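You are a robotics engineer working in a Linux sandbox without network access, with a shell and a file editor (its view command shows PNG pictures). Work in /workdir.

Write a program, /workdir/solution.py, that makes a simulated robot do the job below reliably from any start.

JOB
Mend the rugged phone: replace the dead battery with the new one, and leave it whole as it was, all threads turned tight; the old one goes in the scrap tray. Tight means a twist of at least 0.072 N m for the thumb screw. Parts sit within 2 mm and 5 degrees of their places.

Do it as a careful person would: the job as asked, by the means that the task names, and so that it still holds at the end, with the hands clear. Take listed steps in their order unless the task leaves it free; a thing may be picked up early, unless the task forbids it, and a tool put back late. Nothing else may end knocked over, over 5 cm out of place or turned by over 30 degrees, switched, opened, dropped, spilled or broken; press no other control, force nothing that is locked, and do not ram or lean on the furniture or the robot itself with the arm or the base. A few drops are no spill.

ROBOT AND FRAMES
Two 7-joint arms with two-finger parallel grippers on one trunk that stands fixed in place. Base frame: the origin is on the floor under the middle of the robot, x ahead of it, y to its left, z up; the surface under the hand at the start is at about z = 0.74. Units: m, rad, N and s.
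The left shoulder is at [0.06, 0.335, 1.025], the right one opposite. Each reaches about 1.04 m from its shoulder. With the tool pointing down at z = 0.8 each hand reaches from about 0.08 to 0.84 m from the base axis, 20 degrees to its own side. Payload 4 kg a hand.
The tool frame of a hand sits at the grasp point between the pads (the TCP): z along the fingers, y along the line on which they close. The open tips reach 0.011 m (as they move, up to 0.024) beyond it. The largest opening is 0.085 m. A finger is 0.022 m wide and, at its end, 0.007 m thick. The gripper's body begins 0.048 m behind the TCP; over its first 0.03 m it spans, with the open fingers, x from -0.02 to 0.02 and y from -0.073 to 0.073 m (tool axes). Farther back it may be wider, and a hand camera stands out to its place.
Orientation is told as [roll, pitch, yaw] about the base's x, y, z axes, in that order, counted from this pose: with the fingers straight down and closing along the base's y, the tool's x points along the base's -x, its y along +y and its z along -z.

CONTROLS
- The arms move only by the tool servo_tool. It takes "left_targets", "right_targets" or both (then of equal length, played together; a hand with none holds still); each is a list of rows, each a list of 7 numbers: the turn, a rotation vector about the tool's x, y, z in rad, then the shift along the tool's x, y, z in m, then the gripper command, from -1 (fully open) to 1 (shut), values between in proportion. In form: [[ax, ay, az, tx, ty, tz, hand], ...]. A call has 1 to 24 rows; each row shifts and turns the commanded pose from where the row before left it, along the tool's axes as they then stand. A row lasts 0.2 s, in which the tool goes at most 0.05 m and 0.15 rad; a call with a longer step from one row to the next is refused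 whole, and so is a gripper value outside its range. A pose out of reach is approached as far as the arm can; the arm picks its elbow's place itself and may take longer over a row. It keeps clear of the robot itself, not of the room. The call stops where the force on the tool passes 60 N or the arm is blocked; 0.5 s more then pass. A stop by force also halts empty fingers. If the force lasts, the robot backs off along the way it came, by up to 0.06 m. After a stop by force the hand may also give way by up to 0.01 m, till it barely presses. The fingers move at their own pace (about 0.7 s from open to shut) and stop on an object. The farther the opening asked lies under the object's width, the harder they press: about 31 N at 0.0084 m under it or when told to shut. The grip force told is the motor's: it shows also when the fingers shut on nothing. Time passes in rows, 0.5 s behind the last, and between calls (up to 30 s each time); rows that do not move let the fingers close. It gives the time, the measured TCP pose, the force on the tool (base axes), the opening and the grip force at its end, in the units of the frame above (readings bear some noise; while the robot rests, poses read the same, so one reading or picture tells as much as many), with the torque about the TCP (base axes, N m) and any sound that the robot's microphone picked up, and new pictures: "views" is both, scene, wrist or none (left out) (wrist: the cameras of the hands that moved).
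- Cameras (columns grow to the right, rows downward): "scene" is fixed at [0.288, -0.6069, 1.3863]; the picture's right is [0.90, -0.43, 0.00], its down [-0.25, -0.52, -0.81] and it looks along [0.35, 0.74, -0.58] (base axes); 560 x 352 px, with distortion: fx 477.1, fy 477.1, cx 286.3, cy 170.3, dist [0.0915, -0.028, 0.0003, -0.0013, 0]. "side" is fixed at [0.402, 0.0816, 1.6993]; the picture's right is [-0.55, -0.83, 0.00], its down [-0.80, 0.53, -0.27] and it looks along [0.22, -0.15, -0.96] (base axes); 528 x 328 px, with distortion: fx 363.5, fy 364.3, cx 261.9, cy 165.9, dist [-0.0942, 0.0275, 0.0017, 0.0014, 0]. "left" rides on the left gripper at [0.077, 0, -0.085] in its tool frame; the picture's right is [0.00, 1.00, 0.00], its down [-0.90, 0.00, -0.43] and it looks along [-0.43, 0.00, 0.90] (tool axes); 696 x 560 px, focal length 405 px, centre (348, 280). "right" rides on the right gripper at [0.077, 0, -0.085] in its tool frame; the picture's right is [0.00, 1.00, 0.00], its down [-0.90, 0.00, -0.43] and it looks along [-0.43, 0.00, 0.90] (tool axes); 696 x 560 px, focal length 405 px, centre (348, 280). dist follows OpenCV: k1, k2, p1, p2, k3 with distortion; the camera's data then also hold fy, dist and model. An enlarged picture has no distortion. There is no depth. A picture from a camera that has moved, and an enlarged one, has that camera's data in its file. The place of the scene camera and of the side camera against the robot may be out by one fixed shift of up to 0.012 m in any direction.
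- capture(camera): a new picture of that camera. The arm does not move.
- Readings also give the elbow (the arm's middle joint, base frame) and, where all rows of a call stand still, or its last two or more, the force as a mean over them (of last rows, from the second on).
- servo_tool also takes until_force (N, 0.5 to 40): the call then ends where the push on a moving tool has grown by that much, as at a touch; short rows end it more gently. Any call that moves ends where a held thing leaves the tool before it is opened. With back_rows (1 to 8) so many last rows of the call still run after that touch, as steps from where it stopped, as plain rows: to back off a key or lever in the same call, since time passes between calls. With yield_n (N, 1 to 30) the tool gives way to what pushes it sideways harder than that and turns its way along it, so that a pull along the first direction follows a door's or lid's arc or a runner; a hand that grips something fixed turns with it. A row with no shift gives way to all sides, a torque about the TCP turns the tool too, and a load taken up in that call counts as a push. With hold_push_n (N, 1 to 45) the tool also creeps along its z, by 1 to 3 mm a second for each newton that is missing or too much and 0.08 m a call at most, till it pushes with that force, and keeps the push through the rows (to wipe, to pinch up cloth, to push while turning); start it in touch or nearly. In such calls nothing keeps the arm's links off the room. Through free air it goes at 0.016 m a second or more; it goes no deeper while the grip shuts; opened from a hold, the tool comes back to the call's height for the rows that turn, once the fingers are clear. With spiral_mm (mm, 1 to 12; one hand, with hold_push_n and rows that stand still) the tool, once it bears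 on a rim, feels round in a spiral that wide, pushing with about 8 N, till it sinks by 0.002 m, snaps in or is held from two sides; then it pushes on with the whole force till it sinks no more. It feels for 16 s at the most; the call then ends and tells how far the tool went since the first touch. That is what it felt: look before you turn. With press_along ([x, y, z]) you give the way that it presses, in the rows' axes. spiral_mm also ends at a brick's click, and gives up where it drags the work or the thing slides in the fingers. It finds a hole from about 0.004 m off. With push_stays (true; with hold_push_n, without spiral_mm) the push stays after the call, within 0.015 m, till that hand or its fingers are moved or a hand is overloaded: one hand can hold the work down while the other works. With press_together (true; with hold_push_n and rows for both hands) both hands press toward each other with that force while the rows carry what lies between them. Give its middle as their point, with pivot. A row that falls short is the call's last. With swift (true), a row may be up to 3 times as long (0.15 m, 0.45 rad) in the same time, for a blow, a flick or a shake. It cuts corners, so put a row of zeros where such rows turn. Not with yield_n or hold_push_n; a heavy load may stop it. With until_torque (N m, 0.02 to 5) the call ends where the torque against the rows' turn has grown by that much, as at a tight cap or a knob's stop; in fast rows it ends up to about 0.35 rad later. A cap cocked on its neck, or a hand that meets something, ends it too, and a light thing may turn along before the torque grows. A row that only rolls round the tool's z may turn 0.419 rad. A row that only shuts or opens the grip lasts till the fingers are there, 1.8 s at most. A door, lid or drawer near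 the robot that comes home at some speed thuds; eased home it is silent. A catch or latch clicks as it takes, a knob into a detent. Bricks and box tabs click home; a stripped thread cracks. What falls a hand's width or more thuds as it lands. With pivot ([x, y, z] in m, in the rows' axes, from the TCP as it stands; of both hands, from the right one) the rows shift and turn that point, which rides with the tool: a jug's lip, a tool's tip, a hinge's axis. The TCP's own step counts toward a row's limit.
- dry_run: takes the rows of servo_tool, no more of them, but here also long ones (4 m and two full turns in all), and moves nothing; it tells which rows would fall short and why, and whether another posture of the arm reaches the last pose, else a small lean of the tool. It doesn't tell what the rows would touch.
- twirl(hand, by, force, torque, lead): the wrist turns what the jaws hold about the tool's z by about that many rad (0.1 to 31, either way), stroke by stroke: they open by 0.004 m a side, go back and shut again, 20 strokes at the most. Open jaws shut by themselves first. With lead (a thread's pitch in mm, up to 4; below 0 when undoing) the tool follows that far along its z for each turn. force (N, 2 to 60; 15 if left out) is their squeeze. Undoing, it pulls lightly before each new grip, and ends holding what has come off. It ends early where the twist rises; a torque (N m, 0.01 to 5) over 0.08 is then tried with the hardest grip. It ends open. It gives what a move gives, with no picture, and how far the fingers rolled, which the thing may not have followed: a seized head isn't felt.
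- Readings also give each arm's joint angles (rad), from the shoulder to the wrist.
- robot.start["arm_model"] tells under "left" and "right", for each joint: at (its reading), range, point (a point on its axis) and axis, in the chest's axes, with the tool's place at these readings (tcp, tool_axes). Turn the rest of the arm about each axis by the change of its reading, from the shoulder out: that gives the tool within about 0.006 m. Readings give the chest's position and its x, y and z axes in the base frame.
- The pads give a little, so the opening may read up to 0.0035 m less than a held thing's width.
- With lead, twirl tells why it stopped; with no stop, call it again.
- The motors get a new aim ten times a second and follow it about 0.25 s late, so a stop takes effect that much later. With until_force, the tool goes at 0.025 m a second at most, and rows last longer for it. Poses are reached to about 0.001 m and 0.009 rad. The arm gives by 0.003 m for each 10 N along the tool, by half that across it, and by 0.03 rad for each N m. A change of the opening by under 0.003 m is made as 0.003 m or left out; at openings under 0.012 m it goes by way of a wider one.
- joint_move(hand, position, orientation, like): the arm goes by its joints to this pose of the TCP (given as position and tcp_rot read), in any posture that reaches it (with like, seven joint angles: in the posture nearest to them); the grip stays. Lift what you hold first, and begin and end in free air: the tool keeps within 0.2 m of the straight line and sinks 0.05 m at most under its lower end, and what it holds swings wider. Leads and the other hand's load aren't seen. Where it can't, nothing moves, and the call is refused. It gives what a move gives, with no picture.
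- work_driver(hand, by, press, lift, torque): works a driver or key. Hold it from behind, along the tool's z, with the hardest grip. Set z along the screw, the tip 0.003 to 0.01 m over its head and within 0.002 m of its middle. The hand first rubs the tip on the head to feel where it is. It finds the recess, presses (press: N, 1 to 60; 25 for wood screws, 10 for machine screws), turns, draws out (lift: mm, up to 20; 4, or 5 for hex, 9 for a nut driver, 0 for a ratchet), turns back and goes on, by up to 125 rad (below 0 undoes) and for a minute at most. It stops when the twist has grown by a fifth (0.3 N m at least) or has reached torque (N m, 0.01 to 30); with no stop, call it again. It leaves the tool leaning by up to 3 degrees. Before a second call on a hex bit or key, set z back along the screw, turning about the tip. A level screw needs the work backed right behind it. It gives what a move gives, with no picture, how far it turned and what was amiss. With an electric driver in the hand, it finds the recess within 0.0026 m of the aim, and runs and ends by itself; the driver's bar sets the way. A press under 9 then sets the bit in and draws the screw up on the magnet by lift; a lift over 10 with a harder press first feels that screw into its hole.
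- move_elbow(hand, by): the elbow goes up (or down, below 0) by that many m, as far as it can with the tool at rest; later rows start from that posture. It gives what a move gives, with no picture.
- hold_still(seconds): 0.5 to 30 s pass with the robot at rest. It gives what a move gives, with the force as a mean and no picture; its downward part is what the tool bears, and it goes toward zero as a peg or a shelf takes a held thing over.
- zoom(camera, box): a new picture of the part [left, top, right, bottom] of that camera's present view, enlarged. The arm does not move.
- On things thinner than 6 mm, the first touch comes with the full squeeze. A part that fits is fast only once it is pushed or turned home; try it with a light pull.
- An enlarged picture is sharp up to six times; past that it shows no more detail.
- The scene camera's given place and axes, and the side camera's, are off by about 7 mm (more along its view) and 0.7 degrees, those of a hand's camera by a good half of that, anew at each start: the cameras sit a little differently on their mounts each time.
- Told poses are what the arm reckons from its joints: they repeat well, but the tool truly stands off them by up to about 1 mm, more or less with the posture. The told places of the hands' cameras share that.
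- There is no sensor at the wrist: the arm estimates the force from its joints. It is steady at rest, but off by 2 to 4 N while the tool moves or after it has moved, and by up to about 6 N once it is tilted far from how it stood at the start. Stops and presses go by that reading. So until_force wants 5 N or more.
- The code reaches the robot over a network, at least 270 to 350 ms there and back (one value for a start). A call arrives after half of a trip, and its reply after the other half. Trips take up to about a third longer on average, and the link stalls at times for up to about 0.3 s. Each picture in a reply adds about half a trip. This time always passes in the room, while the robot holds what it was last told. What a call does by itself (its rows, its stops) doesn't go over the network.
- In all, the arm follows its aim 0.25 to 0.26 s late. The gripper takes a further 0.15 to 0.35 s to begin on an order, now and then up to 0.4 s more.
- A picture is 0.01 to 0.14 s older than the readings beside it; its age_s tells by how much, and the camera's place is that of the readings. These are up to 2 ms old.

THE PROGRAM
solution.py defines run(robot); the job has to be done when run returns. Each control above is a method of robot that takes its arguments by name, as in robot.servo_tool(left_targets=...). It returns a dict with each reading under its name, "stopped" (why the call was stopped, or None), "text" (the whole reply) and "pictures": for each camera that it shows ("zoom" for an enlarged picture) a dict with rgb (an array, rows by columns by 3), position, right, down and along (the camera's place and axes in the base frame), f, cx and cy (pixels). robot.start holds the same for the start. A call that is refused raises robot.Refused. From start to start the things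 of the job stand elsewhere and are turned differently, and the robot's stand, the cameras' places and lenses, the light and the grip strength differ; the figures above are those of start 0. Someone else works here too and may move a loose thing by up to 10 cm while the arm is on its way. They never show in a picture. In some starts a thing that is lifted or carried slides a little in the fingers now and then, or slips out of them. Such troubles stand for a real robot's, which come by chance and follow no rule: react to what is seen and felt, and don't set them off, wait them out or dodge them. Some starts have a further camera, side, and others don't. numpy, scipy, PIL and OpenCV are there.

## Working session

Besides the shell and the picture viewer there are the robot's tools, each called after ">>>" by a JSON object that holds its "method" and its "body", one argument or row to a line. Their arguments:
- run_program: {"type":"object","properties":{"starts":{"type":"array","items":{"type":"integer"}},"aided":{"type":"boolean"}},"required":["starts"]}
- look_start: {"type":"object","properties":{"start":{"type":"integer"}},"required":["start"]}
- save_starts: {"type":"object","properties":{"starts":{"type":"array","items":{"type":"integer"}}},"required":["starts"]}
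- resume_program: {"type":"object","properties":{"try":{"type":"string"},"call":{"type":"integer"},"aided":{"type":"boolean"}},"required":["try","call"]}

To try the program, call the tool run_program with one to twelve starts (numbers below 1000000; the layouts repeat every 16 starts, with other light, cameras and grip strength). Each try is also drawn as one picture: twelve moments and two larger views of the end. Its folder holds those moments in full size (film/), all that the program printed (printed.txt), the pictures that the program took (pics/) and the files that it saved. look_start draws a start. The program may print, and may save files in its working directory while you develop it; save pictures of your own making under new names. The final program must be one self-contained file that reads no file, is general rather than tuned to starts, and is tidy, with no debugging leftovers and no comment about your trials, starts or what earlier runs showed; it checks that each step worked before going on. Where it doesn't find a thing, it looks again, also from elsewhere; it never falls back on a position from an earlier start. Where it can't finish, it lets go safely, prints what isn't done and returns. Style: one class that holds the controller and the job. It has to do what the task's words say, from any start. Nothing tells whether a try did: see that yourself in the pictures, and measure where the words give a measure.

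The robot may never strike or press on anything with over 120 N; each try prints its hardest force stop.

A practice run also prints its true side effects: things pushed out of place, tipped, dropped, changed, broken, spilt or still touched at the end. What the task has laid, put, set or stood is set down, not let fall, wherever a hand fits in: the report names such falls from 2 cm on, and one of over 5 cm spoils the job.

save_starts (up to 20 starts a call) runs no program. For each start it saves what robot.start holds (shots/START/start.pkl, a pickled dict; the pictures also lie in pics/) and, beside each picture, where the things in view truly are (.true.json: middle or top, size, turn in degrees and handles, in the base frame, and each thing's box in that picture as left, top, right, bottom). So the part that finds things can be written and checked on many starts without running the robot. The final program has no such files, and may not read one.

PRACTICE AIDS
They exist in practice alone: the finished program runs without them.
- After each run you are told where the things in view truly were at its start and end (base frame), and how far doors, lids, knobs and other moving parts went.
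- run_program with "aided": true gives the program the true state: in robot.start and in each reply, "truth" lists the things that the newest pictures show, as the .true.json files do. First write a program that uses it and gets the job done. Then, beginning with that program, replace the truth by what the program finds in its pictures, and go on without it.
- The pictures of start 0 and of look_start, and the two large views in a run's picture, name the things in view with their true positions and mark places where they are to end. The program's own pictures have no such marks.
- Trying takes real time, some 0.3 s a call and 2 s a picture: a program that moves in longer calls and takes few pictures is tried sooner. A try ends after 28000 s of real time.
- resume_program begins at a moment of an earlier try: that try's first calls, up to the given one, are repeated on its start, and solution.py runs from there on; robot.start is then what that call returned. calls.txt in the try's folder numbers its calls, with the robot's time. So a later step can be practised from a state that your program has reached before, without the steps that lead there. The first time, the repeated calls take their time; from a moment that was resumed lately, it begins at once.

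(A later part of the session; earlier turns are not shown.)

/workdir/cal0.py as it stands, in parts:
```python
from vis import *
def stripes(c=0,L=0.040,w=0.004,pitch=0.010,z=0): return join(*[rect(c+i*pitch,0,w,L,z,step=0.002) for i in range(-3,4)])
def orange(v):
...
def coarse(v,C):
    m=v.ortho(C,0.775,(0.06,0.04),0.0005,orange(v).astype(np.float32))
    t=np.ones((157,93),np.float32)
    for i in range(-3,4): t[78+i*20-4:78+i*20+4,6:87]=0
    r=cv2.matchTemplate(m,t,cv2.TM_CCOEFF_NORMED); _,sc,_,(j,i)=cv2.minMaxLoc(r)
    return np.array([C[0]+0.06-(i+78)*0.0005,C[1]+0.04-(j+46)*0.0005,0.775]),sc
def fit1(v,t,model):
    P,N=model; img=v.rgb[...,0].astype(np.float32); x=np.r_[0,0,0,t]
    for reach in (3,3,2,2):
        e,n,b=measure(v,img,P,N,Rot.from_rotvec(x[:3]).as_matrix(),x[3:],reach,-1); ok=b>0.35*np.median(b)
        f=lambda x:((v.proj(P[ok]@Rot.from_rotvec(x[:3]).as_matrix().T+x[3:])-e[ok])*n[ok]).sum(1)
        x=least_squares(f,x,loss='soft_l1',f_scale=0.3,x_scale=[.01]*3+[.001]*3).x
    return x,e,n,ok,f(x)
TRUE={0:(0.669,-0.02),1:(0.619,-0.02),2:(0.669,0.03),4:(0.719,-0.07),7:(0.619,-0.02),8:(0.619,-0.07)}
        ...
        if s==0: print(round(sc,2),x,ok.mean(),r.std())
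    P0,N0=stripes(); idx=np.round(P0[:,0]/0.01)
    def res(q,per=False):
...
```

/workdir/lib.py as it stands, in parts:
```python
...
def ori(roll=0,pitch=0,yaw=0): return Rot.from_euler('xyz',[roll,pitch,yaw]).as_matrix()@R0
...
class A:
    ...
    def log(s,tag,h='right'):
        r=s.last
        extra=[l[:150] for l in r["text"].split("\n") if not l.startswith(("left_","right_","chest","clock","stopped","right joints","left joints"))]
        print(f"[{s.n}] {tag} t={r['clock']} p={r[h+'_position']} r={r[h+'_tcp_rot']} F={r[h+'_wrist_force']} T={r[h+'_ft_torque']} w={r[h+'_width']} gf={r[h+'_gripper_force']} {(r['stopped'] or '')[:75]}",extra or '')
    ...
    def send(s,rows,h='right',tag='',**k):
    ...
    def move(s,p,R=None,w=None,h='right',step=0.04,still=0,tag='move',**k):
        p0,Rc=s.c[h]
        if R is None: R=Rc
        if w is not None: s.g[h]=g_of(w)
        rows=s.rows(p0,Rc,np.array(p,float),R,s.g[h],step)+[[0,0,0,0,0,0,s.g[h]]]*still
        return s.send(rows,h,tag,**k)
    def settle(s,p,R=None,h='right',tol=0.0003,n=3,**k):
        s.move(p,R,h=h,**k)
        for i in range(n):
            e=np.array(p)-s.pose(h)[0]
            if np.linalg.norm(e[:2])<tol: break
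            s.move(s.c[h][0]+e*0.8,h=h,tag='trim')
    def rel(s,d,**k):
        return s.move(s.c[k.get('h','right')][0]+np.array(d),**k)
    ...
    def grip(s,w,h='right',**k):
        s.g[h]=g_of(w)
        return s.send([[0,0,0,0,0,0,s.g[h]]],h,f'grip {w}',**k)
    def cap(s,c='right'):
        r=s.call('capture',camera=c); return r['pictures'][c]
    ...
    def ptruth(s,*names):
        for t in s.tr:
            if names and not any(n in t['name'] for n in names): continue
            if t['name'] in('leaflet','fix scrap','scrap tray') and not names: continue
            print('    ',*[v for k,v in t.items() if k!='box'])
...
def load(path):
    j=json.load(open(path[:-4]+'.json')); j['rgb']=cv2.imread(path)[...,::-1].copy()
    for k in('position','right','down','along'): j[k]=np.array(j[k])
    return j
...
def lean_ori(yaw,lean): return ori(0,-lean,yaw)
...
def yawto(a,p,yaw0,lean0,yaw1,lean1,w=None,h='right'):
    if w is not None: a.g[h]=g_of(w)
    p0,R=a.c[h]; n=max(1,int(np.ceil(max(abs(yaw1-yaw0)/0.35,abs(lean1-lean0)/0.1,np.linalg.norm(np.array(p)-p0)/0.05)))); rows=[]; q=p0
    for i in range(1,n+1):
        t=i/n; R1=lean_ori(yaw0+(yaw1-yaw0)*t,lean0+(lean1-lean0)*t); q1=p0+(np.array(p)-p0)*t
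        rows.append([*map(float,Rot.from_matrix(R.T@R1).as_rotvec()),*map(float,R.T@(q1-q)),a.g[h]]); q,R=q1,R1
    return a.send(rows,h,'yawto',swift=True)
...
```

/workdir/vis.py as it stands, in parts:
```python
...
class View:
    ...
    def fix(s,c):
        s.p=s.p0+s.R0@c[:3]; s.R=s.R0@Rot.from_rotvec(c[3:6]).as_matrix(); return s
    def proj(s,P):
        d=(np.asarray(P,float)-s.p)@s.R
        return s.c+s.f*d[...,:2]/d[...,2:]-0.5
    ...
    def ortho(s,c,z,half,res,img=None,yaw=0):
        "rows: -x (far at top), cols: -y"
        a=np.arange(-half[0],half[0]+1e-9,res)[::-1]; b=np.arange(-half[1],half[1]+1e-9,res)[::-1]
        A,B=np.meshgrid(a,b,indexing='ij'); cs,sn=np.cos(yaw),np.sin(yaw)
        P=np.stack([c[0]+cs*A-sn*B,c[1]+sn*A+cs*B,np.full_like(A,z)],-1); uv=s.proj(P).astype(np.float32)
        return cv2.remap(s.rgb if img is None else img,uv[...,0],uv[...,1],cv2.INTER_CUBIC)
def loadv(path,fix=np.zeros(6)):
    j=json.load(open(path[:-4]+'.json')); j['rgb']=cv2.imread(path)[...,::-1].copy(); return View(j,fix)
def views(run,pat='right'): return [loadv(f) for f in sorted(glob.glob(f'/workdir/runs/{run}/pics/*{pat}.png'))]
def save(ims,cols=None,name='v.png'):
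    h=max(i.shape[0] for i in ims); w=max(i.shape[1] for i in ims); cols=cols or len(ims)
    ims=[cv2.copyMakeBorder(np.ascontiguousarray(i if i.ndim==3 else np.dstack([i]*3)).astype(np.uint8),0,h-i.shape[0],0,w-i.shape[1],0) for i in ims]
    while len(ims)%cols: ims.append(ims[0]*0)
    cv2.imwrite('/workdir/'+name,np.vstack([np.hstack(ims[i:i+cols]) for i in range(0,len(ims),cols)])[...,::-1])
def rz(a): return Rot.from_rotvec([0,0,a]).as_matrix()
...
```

View /workdir/v.png

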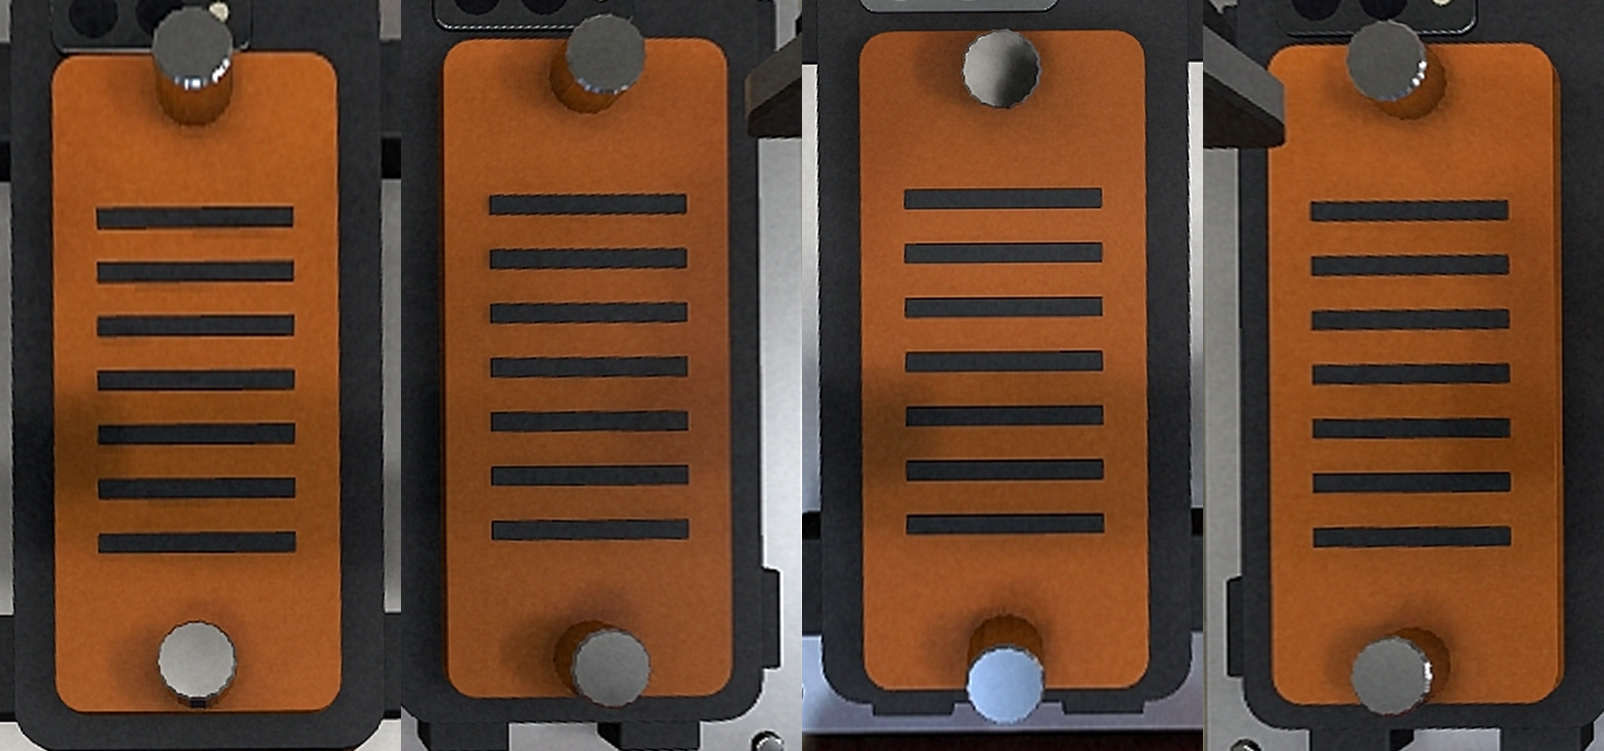

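View /workdir/v2.png

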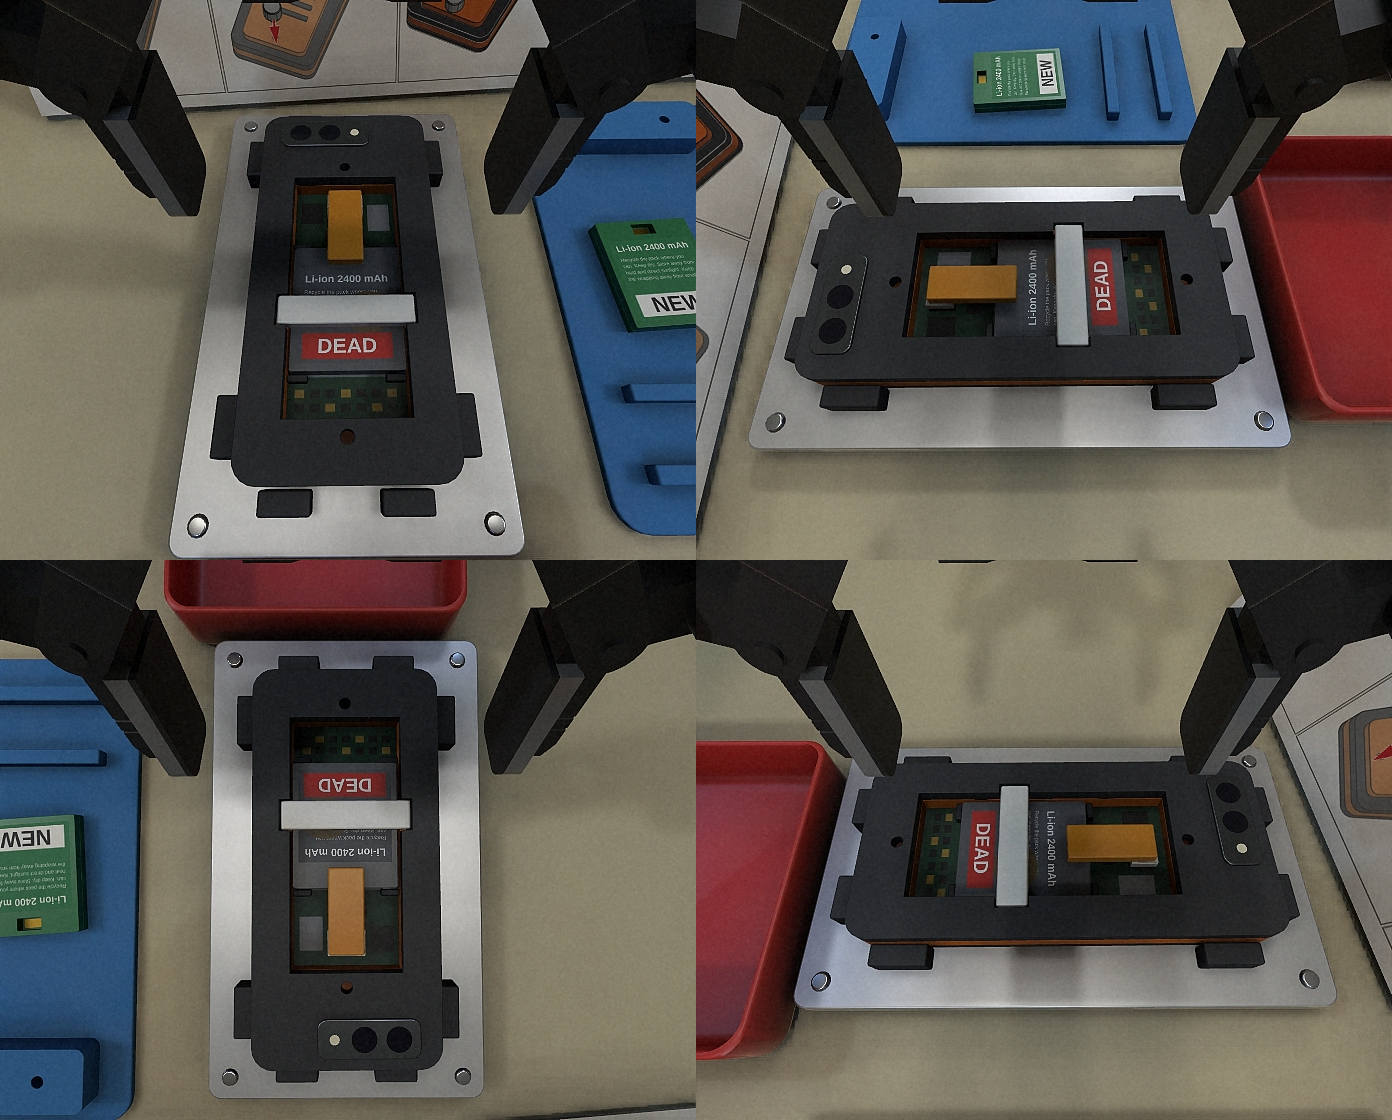

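```bash
cd /workdir && sed -i 's/pitch=0.010/pitch=0.011/; s/t=np.ones((157,93),np.float32)/t=np.ones((157,93),np.float32)/; s/78+i\*20-4:78+i\*20+4/78+i*22-4:78+i*22+4/; s#P0\[:,0\]/0.01)#P0[:,0]/0.011)#' cal0.py && python3 cal0.py
```

```text
0.83 [-0.0007  0.0045  0.007   0.6686 -0.0186  0.773 ] 1.0 0.1129589914630833
0.85 [-0.0009  0.0035  0.0063  0.6692 -0.0191  0.7731] 1.0 0.12866452905006445
0.81 [-0.0053  0.0038  0.0053  0.671  -0.0184  0.773 ] 1.0 0.11780649582781703
0.84 [ 0.0033 -0.0057  0.0069  0.6712 -0.0203  0.7733] 1.0 0.12335410900509337
0.88 [ 0.0018 -0.0019  0.0071  0.6695 -0.0205  0.7731] 1.0 0.11220933389905798
0.84 [-0.0008  0.0039  0.0049  0.6709 -0.0184  0.7731] 1.0 0.11906281712739265
0 cam [-0.3069  1.0606 -1.4778] [-0.1967 -0.1252  0.474 ] obj [1.2851 0.2663] -0.11 geo [0.003  0.0993 0.0685] [np.float64(0.13), np.float64(0.17), np.float64(0.2), np.float64(0.1), np.float64(0.13), np.float64(0.16)]
1 cam [ 0.0168  2.7348 -0.5928] [0.0941 0.1317 0.3937] obj [ 0.1818 -1.4911] 0.19 geo [ 0.0034 -0.0297 -0.0299] [np.float64(0.16), np.float64(0.19), np.float64(0.16), np.float64(0.15), np.float64(0.14), np.float64(0.13)]
2 cam [-1.5638 -3.8634  2.5806] [ 0.2506  0.4023 -0.2775] obj [-1.4333  0.4763] 0.3 geo [-0.0388 -0.0265 -0.1075] [np.float64(0.2), np.float64(0.38), np.float64(0.28), np.float64(0.25), np.float64(0.26), np.float64(0.22)]
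4 cam [-2.6936 -1.8547  3.0605] [-0.2028 -0.3287  0.1904] obj [-1.3826  0.5077] 0.2 geo [-0.0516  0.0661 -0.0143] [np.float64(0.11), np.float64(0.24), np.float64(0.11), np.float64(0.24), np.float64(0.16), np.float64(0.1)]
7 cam [-1.2761 -2.5365  1.2319] [ 0.3417  0.1225 -0.0691] obj [1.0145 1.4321] 0.04 geo [-0.0387 -0.0048 -0.0832] [np.float64(0.19), np.float64(0.19), np.float64(0.17), np.float64(0.18), np.float64(0.23), np.float64(0.2)]
8 cam [ 0.7361 -2.2941  6.4269] [-0.3237  0.0361 -0.0655] obj [0.8803 0.1245] -0.19 geo [ 0.0494 -0.018   0.0518] [np.float64(0.28), np.float64(0.19), np.float64(0.2), np.float64(0.2), np.float64(0.16), np.float64(0.14)]
```

```bash
cd /workdir && cat > cal1.py <<'E'
from cal0 import *
for s,C in TRUE.items():
    V=views(f'016_start{s}'); V=V[3:9]; obs=[]
    for v in V:
        t,sc=coarse(v,C); x,e,n,ok,r=fit1(v,t,stripes()); obs.append((e,n,ok))
    P0,N0=stripes()
    def res(q,per=False):
        P=P0+N0*q[9]
        W=P@rz(q[8]).T+[q[6],q[7],0.775]
        out=[((v.fix(q[:6]).proj(W[ok])-e[ok])*n[ok]).sum(1) for v,(e,n,ok) in zip(V,obs)]
        return out if per else np.concatenate(out)
    q=least_squares(res,np.r_[np.zeros(6),C,0,0],loss='soft_l1',f_scale=0.3,x_scale=[.001]*3+[.003]*3+[.001,.001,.003,1e-4]).x
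    print(s,'cam',q[:3]*1e3,np.degrees(q[3:6]),'obj',(q[6:8]-C)*1e3,np.degrees(q[8]).round(2),'geo',q[9:]*1e3,[float(round(r.std(),2)) for r in res(q,True)])
    np.save(f'fix{s}.npy',q[:6])
    for v,(e,n,ok) in zip(V,obs):
        f=lambda x:((v.proj((P0+N0*q[9])[ok]@rz(x[3]).T+x[:3])-e[ok])*n[ok]).sum(1)
        x=least_squares(f,np.r_[q[6:8],0.775,q[8]],x_scale=[.001]*3+[.01]).x
        print('     ',(x[:3]-np.r_[q[6:8],0.775])*1e3,np.degrees(x[3]-q[8]).round(2))
E
python3 cal1.py; python3 - <<'E'
import json
for s in (0,1,2,4,7,8):
    import glob
    f=sorted(glob.glob(f'/workdir/shots/{s}/pics/*true.json')+glob.glob(f'/workdir/shots/{s}/*true.json'))
    d={}
    for x in f:
        j=json.load(open(x))
        for t in (j if isinstance(j,list) else j.get('things',[])): d[t['name']]=t
    print(s,[ {k:v for k,v in t.items() if k!='box'} for n,t in d.items() if 'cover' in n])
E
```

```text
0 cam [-0.3259  1.0668 -1.4489] [-0.195  -0.1186  0.4739] obj [1.2807 0.2698] -0.11 geo [0.0972] [0.13, 0.18, 0.19, 0.11, 0.12, 0.16]
      [-0.0278  0.1261  0.0239] -0.0
      [-0.0387 -0.1933  0.0589] -0.03
      [ 0.03    0.1664 -0.1122] -0.0
      [-0.0009 -0.0112  0.0051] 0.04
      [-0.0068  0.0293  0.0691] 0.0
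      [-0.0096 -0.1923  0.0051] -0.02
1 cam [-0.0014  2.7492 -0.552 ] [0.0986 0.1382 0.3967] obj [ 0.1757 -1.4934] 0.19 geo [-0.0305] [0.16, 0.19, 0.16, 0.15, 0.14, 0.13]
      [-0.0905 -0.0657  0.1317] 0.03
      [ 0.0329 -0.0885 -0.0579] -0.03
      [ 0.0178  0.0719 -0.052 ] -0.04
      [-0.025  0.008 -0.054] 0.01
      [ 0.0023  0.0253 -0.0071] 0.03
      [-0.0504  0.0334  0.1268] -0.0
2 cam [-1.4211 -4.1212  2.1067] [ 0.1736  0.3432 -0.3433] obj [-1.3616  0.5208] 0.35 geo [-0.0226] [0.21, 0.4, 0.26, 0.25, 0.26, 0.29]
      [-0.0673  0.178   0.1581] -0.02
      [ 0.1059 -0.1396 -0.4321] -0.04
      [ 0.0842 -0.418  -0.3511] 0.03
      [-0.0013 -0.0805  0.203 ] 0.04
      [0.0809 0.0915 0.0382] -0.04
      [ 0.1663  0.1804 -0.3117] 0.01
4 cam [-2.4811 -2.1466  2.4294] [-0.2927 -0.4148  0.1234] obj [-1.2911  0.5816] 0.26 geo [0.0756] [0.11, 0.27, 0.19, 0.22, 0.15, 0.22]
      [ 0.0719  0.0042 -0.1153] -0.06
      [ 0.1245 -0.3121 -0.1647] -0.03
      [-0.0235 -0.104  -0.2296] -0.01
      [0.038  0.2216 0.0733] 0.06
      [-0.0236  0.0655 -0.0769] -0.02
      [ 0.2057 -0.1698 -0.3456] -0.0
7 cam [-1.0926 -2.7688  0.7503] [ 0.2717  0.0517 -0.1277] obj [1.0865 1.4754] 0.09 geo [-0.0004] [0.18, 0.19, 0.19, 0.19, 0.23, 0.27]
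      [-0.0185 -0.0948  0.06  ] 0.03
      [ 0.1202  0.0675 -0.2161] -0.01
      [-0.0266  0.1264 -0.0633] -0.03
      [-0.0446 -0.1207 -0.0227] 0.08
      [ 0.0426 -0.1989 -0.1262] 0.03
      [ 0.1359  0.1885 -0.2061] -0.07
8 cam [ 0.5115 -2.0226  6.9977] [-0.2397  0.1209  0.0035] obj [0.7947 0.0713] -0.24 geo [-0.025] [0.25, 0.2, 0.22, 0.2, 0.17, 0.29]
      [ 0.4891  0.4821 -0.7325] -0.01
      [ 0.0557  0.0016 -0.021 ] 0.01
      [0.0194 0.2445 0.0868] -0.0
      [ 0.091  -0.1347  0.2094] 0.04
      [-0.0356 -0.1286  0.1483] 0.01
      [-0.2621  0.1319  0.4504] -0.08
0 [{'name': 'back cover', 'centre': [0.669, -0.02, 0.769], 'size': [0.058, 0.134, 0.011], 'yaw': -90.0, 'tilt': 0, 'foot_top_z': [0.764, 0.775]}]
1 [{'name': 'back cover', 'centre': [0.619, -0.02, 0.769], 'size': [0.058, 0.134, 0.011], 'yaw': -90.0, 'tilt': 0, 'foot_top_z': [0.764, 0.775]}]
2 [{'name': 'back cover', 'centre': [0.669, 0.03, 0.769], 'size': [0.058, 0.134, 0.011], 'yaw': -90.0, 'tilt': 0, 'foot_top_z': [0.764, 0.775]}]
4 [{'name': 'back cover', 'centre': [0.719, -0.07, 0.769], 'size': [0.058, 0.134, 0.011], 'yaw': -90.0, 'tilt': 0, 'foot_top_z': [0.764, 0.775]}]
7 [{'name': 'back cover', 'centre': [0.619, -0.02, 0.769], 'size': [0.058, 0.134, 0.011], 'yaw': -90.0, 'tilt': 0, 'foot_top_z': [0.764, 0.775]}]
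8 [{'name': 'back cover', 'centre': [0.619, -0.07, 0.769], 'size': [0.058, 0.134, 0.011], 'yaw': -90.0, 'tilt': 0, 'foot_top_z': [0.764, 0.775]}]
```

```bash
cd /workdir && cat > t1.py <<'E'
from vis import *
fx=np.load('fix0.npy')
V=[loadv(f'runs/015_start0/pics/{n}_right.png',fx) for n in (194,198,201,205)]
ims=[v.ortho((0.670,-0.02),0.769,(0.075,0.04),0.0002) for v in V]
ims=[np.clip((i/255.)**0.6*255,0,255) for i in ims]
save(ims)
for v in V: print(v.p)
E
python3 t1.py; cat solution.py; tail -30 runs/015_start0/printed.txt | cut -c1-260
```

```text
[ 0.5992 -0.02    0.9168]
[0.6694 0.0501 0.9179]
[ 0.6771 -0.02    0.9376]
[ 0.6705 -0.0918  0.9175]
import sys; sys.path.insert(0,'/workdir')
from lib import *
def run(robot):
    a=A(robot)
    a.cap()
    T={t['name']:t for t in a.tr}; T.update({t['name']:t for t in robot.start['truth']})
    C=np.array(T['back cover']['centre']); B=np.array(T['new battery']['centre'])
    still=[[0,0,0,0,0,0,-1]]
    def shot(p,y0,y1):
        yawto(a,p,y0,0,y1,0); a.send(still); a.cap()
    p=np.array([C[0]-0.02,C[1]-0.005,0.84])
    shot([C[0]-0.12,C[1]-0.1,0.98],0,0)
    shot(p+[-0.03,-0.05,0.04],0,0)
    shot(p,0,0)
    shot(p,0,-1.57)
    shot(p,-1.57,-3.14)
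    shot(p,-3.14,-4.71)
    shot(p+[-0.04,0.0,0.0],-4.71,-1.57)
    a.move([p[0],p[1],0.81],w=0.0); a.send([[0,0,0,0,0,0,1]]); a.cap()
    a.move([p[0],p[1],0.79],step=0.0015,until_force=5)
    a.move(p+[0,0,0.02],w=0.085)
    shot([C[0]-0.03,C[1]-0.19,0.88],-1.57,0)
    shot([C[0]+0.03,C[1]-0.16,0.83],0,0)
    shot([C[0]+0.0,C[1]-0.16,0.83],0,-1.57)
[21] move t=320.3 p=[0.4506, -0.1998, 0.7747] r=[0.002, 0.004, 0.0] F=[-2.5, -0.1, -0.7] T=[0.03, -0.52, 0.14] w=0.0581 gf=24.4  
[22] move t=322.6 p=[0.4502, -0.2001, 0.7661] r=[0.0, 0.006, 0.0] F=[-2.8, -1.2, 0.3] T=[0.12, -0.56, 0.02] w=0.0581 gf=24.2 stopped in row 7 (right hand): the force on the tool changed by as much as  
     new battery [0.683, -0.166, 0.747] [0.045, 0.054, 0.007] -86.0 0 [0.744, 0.751]
     back cover [0.45, -0.2, 0.746] [0.058, 0.134, 0.011] -90.0 0 [0.74, 0.751]
     battery connector [0.697, -0.02, 0.765] [0.015, 0.036, 0.008] -90.0 0 [0.761, 0.77]
     battery bracket [0.657, -0.02, 0.767] [0.054, 0.012, 0.005] -90.0 0 [0.764, 0.77]
     thumb screw [0.619, -0.286, 0.752] [0.016, 0.016, 0.018] 0.0 90 [0.742, 0.761]
     thumb screw [0.698, -0.29, 0.752] [0.016, 0.016, 0.018] -3.0 90 [0.742, 0.761]
     dead battery [0.661, -0.021, 0.76] [0.045, 0.054, 0.007] -90.0 0 [0.757, 0.764]
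     rugged phone [0.678, -0.02, 0.762] [0.078, 0.166, 0.02] -90.0 0 [0.752, 0.771]
[24] grip 0.075 t=324.6 p=[0.4503, -0.2001, 0.7661] r=[0.0, 0.006, -0.002] F=[-2.4, -1.1, -0.1] T=[0.14, -0.55, 0.02] w=0.0751 gf=0.1  
[25] move t=325.9 p=[0.4501, -0.2007, 0.8266] r=[0.002, 0.004, 0.0] F=[-1.2, 1.3, -0.2] T=[-0.12, -0.18, 0.02] w=0.0751 gf=0.1  
[26] yawto t=328.9 p=[0.6743, -0.0214, 0.8321] r=[-0.002, -0.005, -0.002] F=[-1.9, 0.8, -0.6] T=[-0.19, -0.33, 0.03] w=0.0852 gf=0.0  
[27] servo_tool t=330.6 p=[0.6748, -0.0206, 0.831] r=[-0.002, -0.004, 0.0] F=[-3.3, 0.3, -0.4] T=[-0.09, -0.55, 0.02] w=0.0852 gf=0.0  
     new battery [0.683, -0.166, 0.747] [0.045, 0.054, 0.007] -86.0 0 [0.744, 0.751]
     back cover [0.45, -0.2, 0.745] [0.058, 0.134, 0.011] -90.0 0 [0.74, 0.751]
     battery connector [0.697, -0.02, 0.765] [0.015, 0.036, 0.008] -90.0 0 [0.761, 0.77]
     battery bracket [0.657, -0.02, 0.767] [0.054, 0.012, 0.005] -90.0 0 [0.764, 0.77]
     thumb screw [0.619, -0.286, 0.752] [0.016, 0.016, 0.018] 0.0 90 [0.742, 0.761]
     thumb screw [0.698, -0.29, 0.752] [0.016, 0.016, 0.018] -3.0 90 [0.742, 0.761]
     dead battery [0.661, -0.021, 0.76] [0.045, 0.054, 0.007] -90.0 0 [0.757, 0.764]
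     rugged phone [0.678, -0.02, 0.762] [0.078, 0.166, 0.02] -90.0 0 [0.752, 0.771]
[29] yawto t=333.3 p=[0.6688, -0.0261, 0.8312] r=[0.002, 0.005, -1.573] F=[-0.7, -0.4, -0.9] T=[0.17, -0.18, -0.02] w=0.0852 gf=0.1  
[30] servo_tool t=334.3 p=[0.6686, -0.0261, 0.8309] r=[0.002, 0.005, -1.568] F=[-0.3, -0.1, 0.7] T=[0.09, -0.16, 0.01] w=0.0852 gf=0.0  
[32] yawto t=337.8 p=[0.6387, -0.0214, 0.8268] r=[-0.004, 0.403, -3.138] F=[-1.1, 0.1, 2.0] T=[0.08, -0.23, 0.24] w=0.0852 gf=0.0  
[33] servo_tool t=339.7 p=[0.6392, -0.0201, 0.8283] r=[-0.004, 0.403, -3.138] F=[-1.7, -0.6, 1.4] T=[0.1, -0.32, 0.16] w=0.0852 gf=0.1  
[36] yawto t=343.6 p=[0.6691, -0.0153, 0.8313] r=[-0.002, -0.003, 1.569] F=[-0.9, -0.4, 0.1] T=[0.24, -0.32, 0.04] w=0.0852 gf=0.0  
[37] servo_tool t=344.7 p=[0.6691, -0.0151, 0.8316] r=[-0.002, -0.004, 1.572] F=[-0.9, -0.4, 0.2] T=[0.2, -0.33, 0.02] w=0.0852 gf=0.1  
[39] yawto t=350.4 p=[0.6748, -0.0207, 0.8306] r=[0.005, -0.002, 0.004] F=[-1.3, -0.4, -0.6] T=[0.09, -0.34, -0.04] w=0.0852 gf=0.1  
[40] servo_tool t=351.4 p=[0.6747, -0.0203, 0.831] r=[0.004, -0.002, -0.002] F=[-1.5, -0.6, -0.5] T=[0.1, -0.36, -0.04] w=0.0852 gf=0.0  
```

View /workdir/v.png

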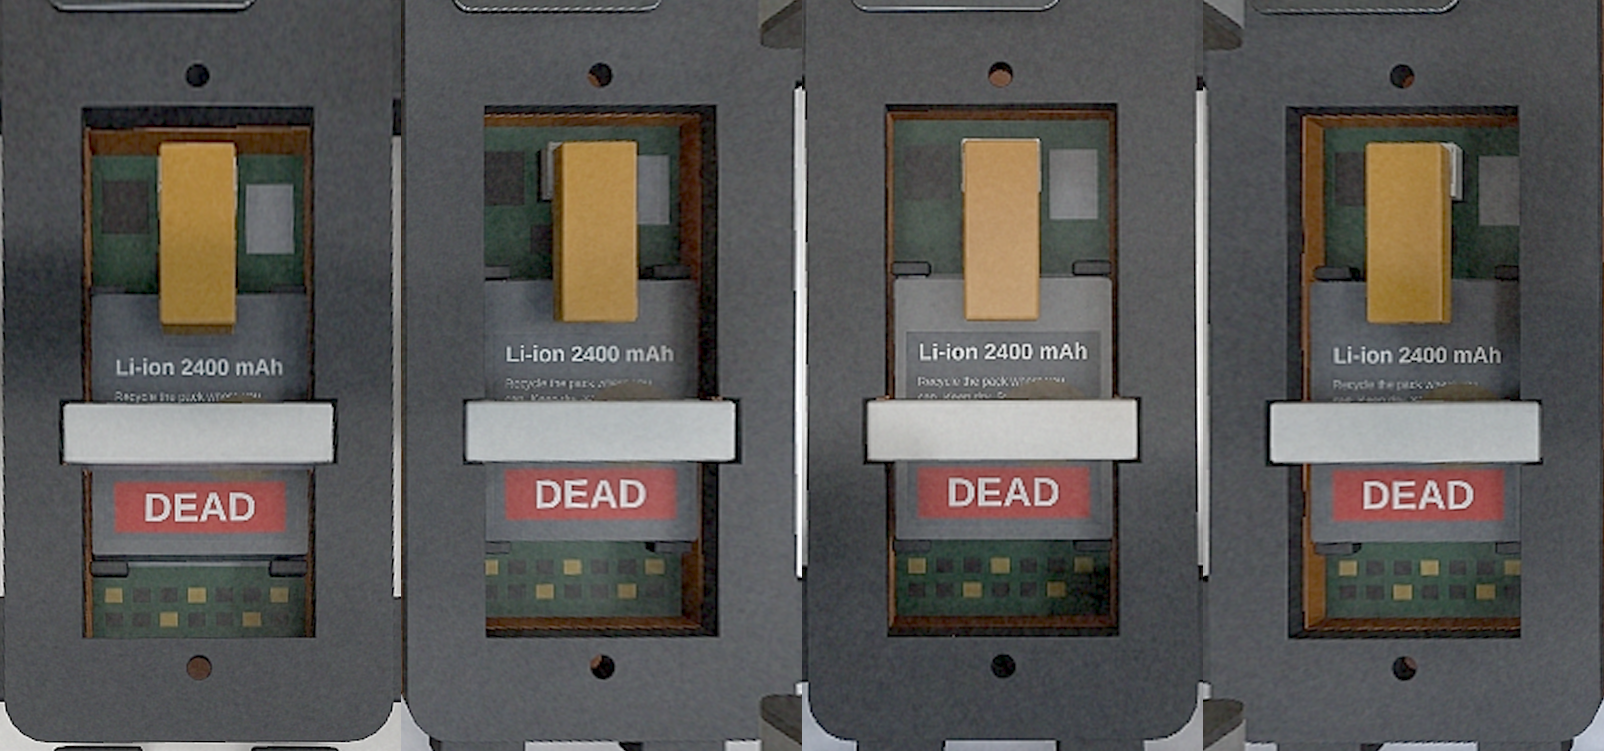

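```bash
cd /workdir && cat > solution.py <<'E'
import sys; sys.path.insert(0,'/workdir')
from lib import *
def run(robot):
    a=A(robot); a.c['right']=(a.c['right'][0],ori(0,0,0)); 
    def still(n=1): return a.send([[0,0,0,0,0,0,a.g['right']]]*n,tag='still')
    B=np.array([0.6588,-0.0196,0.80])
    yawto(a,B+[0,0,0.01],0,0,-np.pi/2,0,w=0.021)
    a.settle(B+[0,0,-0.003],still=1); a.cap()
    a.move(B+[0,0,-0.016],step=0.0015,until_force=5)
    a.rel([0,0,0.001],still=1)
    a.grip(0.003); a.cap()
    for i in range(6):
        a.rel([0,0,0.0015],still=1)
    a.cap(); a.ptruth('bracket','phone','dead')
    a.rel([0,0,0.02],still=1); a.cap()
    a.move([0.62,-0.235,0.81],still=1); a.cap()
    a.rel([0,0,-0.03]); a.rel([0,0,-0.02],step=0.0015,until_force=5)
    a.grip(0.022); a.rel([0,0,0.05],still=1); a.cap(); a.ptruth('bracket')
    C=np.array([0.6988,-0.0195,0.80])
    yawto(a,C+[0,0,0.01],-np.pi/2,0,0,0,w=0.023)
    a.settle(C+[0,0,-0.003],still=1); a.cap()
    a.move(C+[0,0,-0.016],step=0.0015,until_force=5)
    a.rel([0,0,0.001],still=1)
    a.grip(0.006); a.cap()
    for i in range(6):
        a.rel([0,0,0.0015],still=1)
    a.cap(); a.ptruth('conn','phone','dead')
    a.rel([0,0,0.02],still=1); a.cap()
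    a.move([0.68,-0.235,0.81],still=1); a.cap()
    a.rel([0,0,-0.03]); a.rel([0,0,-0.02],step=0.0015,until_force=5); a.cap()
    a.grip(0.025); a.rel([0,0,0.05],still=1); a.cap(); a.ptruth('conn')
    a.move([0.675,-0.02,0.83],w=0.085,still=1); a.cap()
    yawto(a,[0.665,-0.02,0.83],0,0,-np.pi/2,0); still(); a.cap(); a.ptruth()
E
```

```text
(no output)
```

>>> {"method": "resume_program", "body": {
  "try": "runs/015_start0",
  "call": 168,
  "aided": true
}}

```text
start 0: the program ran to its end; ended at 424 s after 57 calls; force stops 0; side effects: fix phone was pushed out of place; picture: runs/017_start0/film.png
truly, at the start (base frame, m): new battery middle [0.683, -0.166, 0.747], turned -86.0 degrees; back cover middle [0.669, -0.02, 0.769], turned -90.0 degrees; thumb screw middle [0.61, -0.02, 0.775], turned -90.0 degrees; thumb screw middle [0.728, -0.02, 0.775], turned -90.0 degrees; fix scrap top [0.516, -0.033, 0.744], turned -90.0 degrees; scrap tray middle [0.516, -0.033, 0.755], turned -90.0 degrees; rugged phone middle [0.678, -0.02, 0.762], turned -90.0 degrees
truly, at the end (base frame, m): new battery middle [0.683, -0.166, 0.747], turned -86.0 degrees; back cover middle [0.45, -0.2, 0.745], turned -90.0 degrees; battery connector middle [0.661, -0.237, 0.762], turned -90.0 degrees; battery bracket middle [0.621, -0.237, 0.764], turned -90.0 degrees; thumb screw middle [0.619, -0.286, 0.752], turned 0.0 degrees; thumb screw middle [0.698, -0.29, 0.752], turned -3.0 degrees; dead battery middle [0.625, -0.236, 0.757], turned -90.0 degrees; fix scrap top [0.516, -0.033, 0.744], turned -90.0 degrees; scrap tray middle [0.516, -0.033, 0.755], turned -90.0 degrees; rugged phone middle [0.642, -0.236, 0.758], turned -90.0 degrees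; leaflet middle [0.902, -0.044, 0.873], turned -86.0 degrees
0176, 0.7844] r=[0.002, 0.007, 0.003] F=[-0.5, 1.0, -0.8] T=[-0.22, -0.27, 0.18] w=0.006 gf=0.0  
[37] move t=400.5 p=[0.6981, -0.018, 0.7866] r=[0.002, 0.007, 0.003] F=[-0.7, 0.4, 0.5] T=[0.03, -0.27, -0.02] w=0.006 gf=0.2  
[38] move t=401.8 p=[0.6976, -0.0178, 0.7873] r=[0.002, 0.007, 0.003] F=[-1.8, 0.5, 0.3] T=[0.01, -0.4, -0.07] w=0.006 gf=0.1  
[39] move t=403.0 p=[0.6973, -0.0178, 0.7895] r=[0.002, 0.007, 0.003] F=[-1.7, -1.7, -0.7] T=[0.26, -0.37, -0.06] w=0.006 gf=0.1  
[40] move t=404.3 p=[0.6976, -0.0179, 0.7904] r=[0.002, 0.007, 0.003] F=[-1.3, -1.8, -1.2] T=[0.22, -0.23, 0.09] w=0.006 gf=0.1  
[41] move t=405.6 p=[0.6976, -0.0177, 0.7923] r=[0.002, 0.007, 0.003] F=[-1.2, -1.3, -0.9] T=[0.16, -0.36, 0.12] w=0.006 gf=0.0  
     rugged phone [0.642, -0.236, 0.758] [0.078, 0.166, 0.02] -90.0 7 [0.744, 0.773]
[43] move t=407.3 p=[0.6973, -0.0176, 0.8125] r=[0.002, 0.007, 0.005] F=[-1.0, -0.1, -0.5] T=[0.02, -0.25, 0.13] w=0.006 gf=0.0  
[45] move t=410.0 p=[0.6791, -0.234, 0.8083] r=[0.002, 0.005, 0.004] F=[-2.1, -0.6, -0.4] T=[0.12, -0.4, 0.05] w=0.006 gf=0.0  
[47] move t=411.6 p=[0.6808, -0.2321, 0.789] r=[0.0, 0.0, 0.004] F=[-5.5, 0.1, 15.4] T=[-0.02, -0.23, 0.03] w=0.006 gf=0.1  
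[48] move t=413.3 p=[0.6805, -0.2325, 0.7895] r=[0.0, 0.005, 0.003] F=[-1.2, 0.3, 1.4] T=[-0.07, -0.42, 0.06] w=0.006 gf=0.4 stopped in row 4 (right hand): the force on the tool changed by as much as  
[50] grip 0.025 t=415.5 p=[0.6789, -0.2332, 0.7888] r=[0.002, 0.003, 0.003] F=[-1.1, -1.2, 0.3] T=[0.09, -0.25, 0.06] w=0.0252 gf=0.0  
[51] move t=417.0 p=[0.6792, -0.2338, 0.8389] r=[0.002, 0.003, 0.003] F=[-0.8, -0.6, -0.5] T=[0.2, -0.37, 0.09] w=0.0252 gf=0.0  
     battery connector [0.661, -0.237, 0.762] [0.015, 0.036, 0.008] -90.0 7 [0.757, 0.767]
[53] move t=419.9 p=[0.6732, -0.021, 0.8287] r=[0.003, 0.005, 0.002] F=[-2.8, -0.5, -0.2] T=[0.05, -0.48, 0.04] w=0.0852 gf=0.0  
[55] yawto t=422.4 p=[0.664, -0.0207, 0.8294] r=[-0.002, 0.004, -1.574] F=[-1.5, -0.8, -0.6] T=[0.23, -0.3, 0.18] w=0.0852 gf=0.1  
[56] still t=423.5 p=[0.6642, -0.0209, 0.8295] r=[-0.002, 0.005, -1.569] F=[-1.4, -0.6, 0.1] T=[0.2, -0.33, 0.15] w=0.0852 gf=0.0  
     new battery [0.683, -0.166, 0.747] [0.045, 0.054, 0.007] -86.0 0 [0.744, 0.751]
     back cover [0.45, -0.2, 0.745] [0.058, 0.134, 0.011] -90.0 0 [0.74, 0.751]
     thumb screw [0.619, -0.286, 0.752] [0.016, 0.016, 0.018] 0.0 90 [0.742, 0.761]
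     rugged phone [0.642, -0.236, 0.758] [0.078, 0.166, 0.02] -90.0 7 [0.744, 0.773]
```

```bash
cd /workdir && head -24 runs/017_start0/printed.txt | cut -c1-200; ls runs/017_start0/pics | tail -20
```

```text
[1] yawto t=354.2 p=[0.6586, -0.0198, 0.8097] r=[0.0, 0.003, -1.574] F=[-1.4, -0.3, -1.3] T=[0.15, -0.35, 0.02] w=0.0211 gf=0.0  
[2] move t=355.4 p=[0.6588, -0.0202, 0.7974] r=[0.0, 0.003, -1.574] F=[-1.9, -0.9, -0.5] T=[0.2, -0.45, -0.04] w=0.0211 gf=0.0  
[3] trim t=356.5 p=[0.659, -0.019, 0.796] r=[0.0, 0.003, -1.574] F=[-0.9, -1.0, -0.2] T=[0.19, -0.41, 0.15] w=0.0211 gf=0.0  
[4] trim t=357.6 p=[0.6587, -0.0197, 0.7978] r=[0.002, 0.003, -1.574] F=[-1.0, -0.2, -0.1] T=[-0.01, -0.36, 0.05] w=0.0211 gf=0.0  
[6] move t=361.1 p=[0.6583, -0.0197, 0.7878] r=[0.0, 0.003, -1.574] F=[-2.2, -0.9, 1.2] T=[0.24, -0.41, -0.05] w=0.0211 gf=0.1 stopped in row 10 (right hand): the force on the tool changed by as much 
[7] move t=362.3 p=[0.6584, -0.0199, 0.789] r=[0.0, 0.003, -1.574] F=[-1.2, -0.3, 0.0] T=[0.19, -0.17, 0.02] w=0.0211 gf=0.2  
[8] grip 0.003 t=363.9 p=[0.6574, -0.0196, 0.7889] r=[-0.002, 0.004, -1.573] F=[-3.4, -0.9, 1.2] T=[0.18, -0.05, -0.03] w=0.012 gf=26.0  
[10] move t=365.8 p=[0.6574, -0.0196, 0.7889] r=[-0.002, 0.004, -1.573] F=[-3.2, 0.0, -1.3] T=[0.21, -0.06, -0.04] w=0.012 gf=26.2  
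[11] move t=367.1 p=[0.6577, -0.0201, 0.7906] r=[-0.005, 0.005, -1.574] F=[-3.3, -0.1, -2.6] T=[0.22, -0.13, -0.13] w=0.012 gf=25.8  
[12] move t=368.3 p=[0.6578, -0.0201, 0.7919] r=[-0.004, 0.003, -1.574] F=[-2.7, 0.0, -3.2] T=[0.17, -0.25, 0.04] w=0.012 gf=25.9  
[13] move t=369.6 p=[0.658, -0.0201, 0.7931] r=[-0.005, 0.004, -1.573] F=[-3.0, 0.8, -4.4] T=[0.11, -0.24, -0.07] w=0.012 gf=25.3  
[14] move t=370.9 p=[0.6578, -0.0203, 0.7954] r=[-0.002, 0.004, -1.574] F=[-1.9, 0.3, -4.2] T=[-0.01, -0.23, -0.07] w=0.012 gf=25.9  
[15] move t=372.2 p=[0.6579, -0.0196, 0.7963] r=[-0.004, 0.004, -1.572] F=[-2.9, 0.2, -3.1] T=[-0.04, -0.07, -0.03] w=0.012 gf=26.3  
     battery bracket [0.658, -0.02, 0.774] [0.054, 0.012, 0.005] -90.0 1 [0.772, 0.777]
     dead battery [0.662, -0.021, 0.768] [0.045, 0.054, 0.007] -90.0 1 [0.764, 0.772]
     rugged phone [0.679, -0.02, 0.769] [0.078, 0.166, 0.02] -90.0 1 [0.758, 0.78]
[17] move t=374.1 p=[0.6583, -0.0199, 0.8176] r=[-0.002, 0.004, -1.574] F=[-1.8, -0.3, -3.0] T=[0.2, -0.35, 0.09] w=0.012 gf=26.8  
[19] move t=377.2 p=[0.6203, -0.2349, 0.8092] r=[0.005, 0.004, -1.573] F=[-0.7, -0.7, -2.8] T=[0.16, -0.08, 0.13] w=0.012 gf=25.8  
[21] move t=378.7 p=[0.6211, -0.2361, 0.7858] r=[0.005, 0.009, -1.573] F=[-4.9, -2.0, 7.5] T=[0.08, -0.21, 0.11] w=0.012 gf=25.9  
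[22] move t=380.2 p=[0.6215, -0.2367, 0.7871] r=[0.007, 0.002, -1.573] F=[-1.9, -1.2, 0.8] T=[0.12, -0.19, 0.07] w=0.012 gf=26.2 stopped in row 3 (right hand): the force on the tool changed by as much
[23] grip 0.022 t=382.6 p=[0.6213, -0.2362, 0.7877] r=[0.007, 0.003, -1.573] F=[-0.4, -0.2, 0.0] T=[0.0, -0.23, 0.06] w=0.0221 gf=0.0  
[24] move t=384.1 p=[0.6206, -0.2348, 0.8353] r=[0.009, 0.003, -1.573] F=[0.2, -0.8, 0.7] T=[0.25, 0.03, 0.13] w=0.0221 gf=0.2  
     battery bracket [0.621, -0.237, 0.764] [0.054, 0.012, 0.005] -90.0 7 [0.758, 0.77]
[26] yawto t=386.6 p=[0.6984, -0.0185, 0.8086] r=[0.002, 0.007, 0.005] F=[-2.6, -0.6, 0.8] T=[0.13, -0.64, 0.09] w=0.0221 gf=0.1  
237_right.json
237_right.png
243_right.json
243_right.png
248_right.json
248_right.png
255_right.json
255_right.png
257_right.json
257_right.png
259_right.json
259_right.png
262_right.json
262_right.png
265_right.json
265_right.png
268_right.json
268_right.png
271_right.json
271_right.png
```

View /workdir/runs/017_start0/film.png

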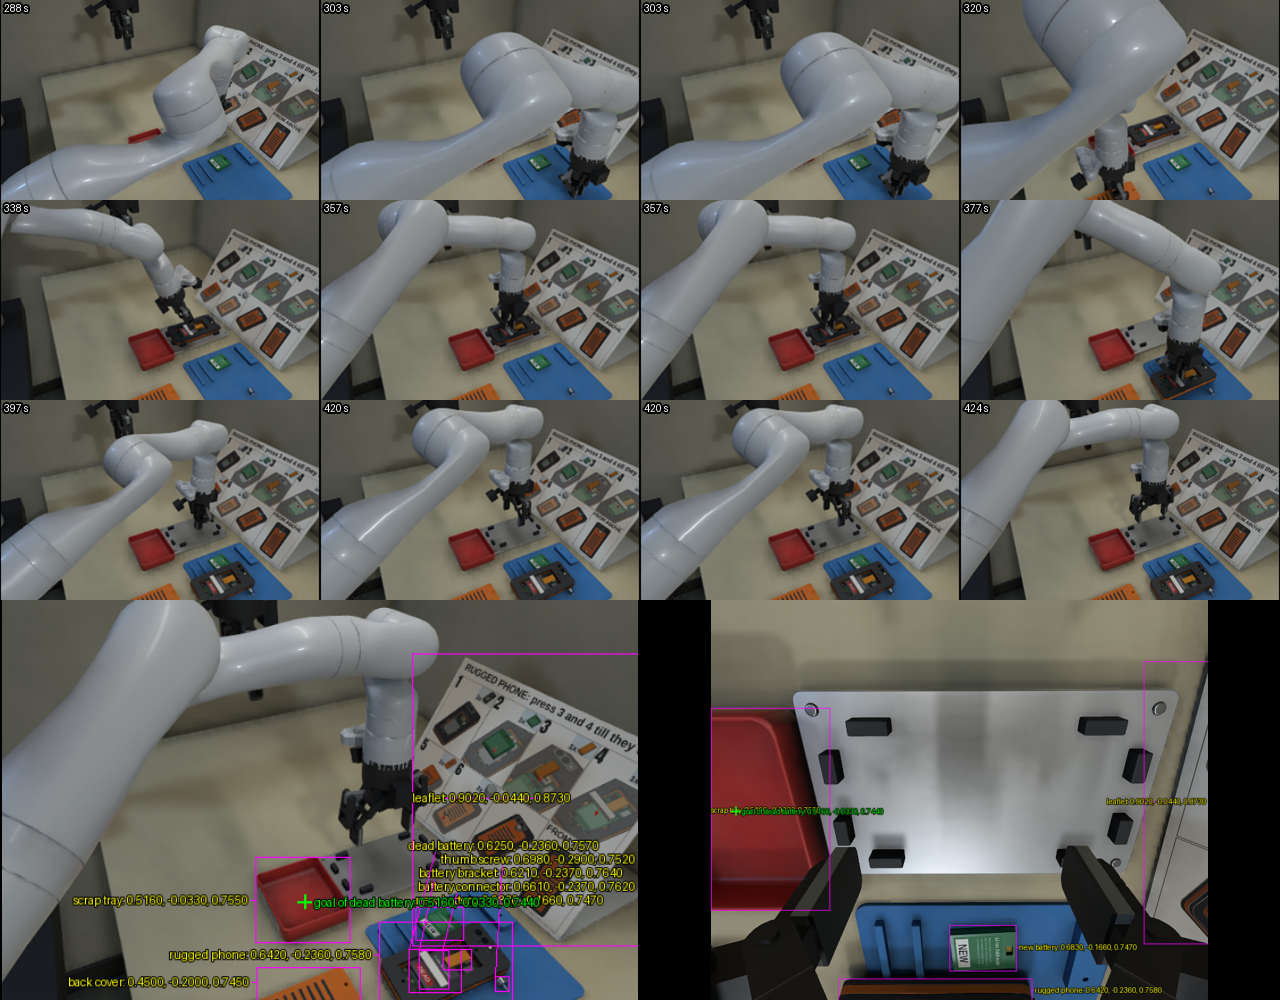

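```bash
cd /workdir && cat > solution.py <<'E'
import sys; sys.path.insert(0,'/workdir')
from lib import *
def run(robot):
    a=A(robot); a.c['right']=(a.c['right'][0],ori(0,0,0)); 
    def still(n=1): return a.send([[0,0,0,0,0,0,a.g['right']]]*n,tag='still')
    B=np.array([0.6588,-0.0196,0.80])
    yawto(a,B+[0,-0.08,0.05],0,0,-1.5*np.pi,0,w=0.021)
    yaw=np.radians(105-360); L=-np.radians(62); R=lean_ori(yaw,L)
    tip=np.array([0.645,-0.0196+0.028,0.769]); T=tip-R[:,2]*0.0238+R[:,0]*0.011
    yawto(a,T+[0,0.1,0.15],0,0,yaw,L,w=0.0,h='left')
    print(a.last['left_joint angles'],a.last['left_elbow'])
    a.move(T+[0,0,0.015],h='left',still=1)
    a.move(T+[0,0,-0.01],h='left',step=0.002,until_force=6)
    a.send([[0,0,0,0,0,0,1]]*5,h='left',hold_push_n=25,press_along=[float(x) for x in R.T@[0,0,-1]],push_stays=True)
    a.cap('scene'); a.cap('left')
    a.move(B+[0,0,0.01])
    a.move(B+[0,0,-0.003],still=1); a.cap(); a.cap('scene'); a.log('L','left')
    a.move(B+[0,0,-0.016],step=0.0015,until_force=5)
    a.rel([0,0,0.001],still=1)
    a.grip(0.003); a.cap()
    for i in range(8):
        a.rel([0,0,0.001],still=1)
    a.log('L','left')
    a.cap(); a.ptruth('bracket','phone','dead')
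E
```

```text
(no output)
```

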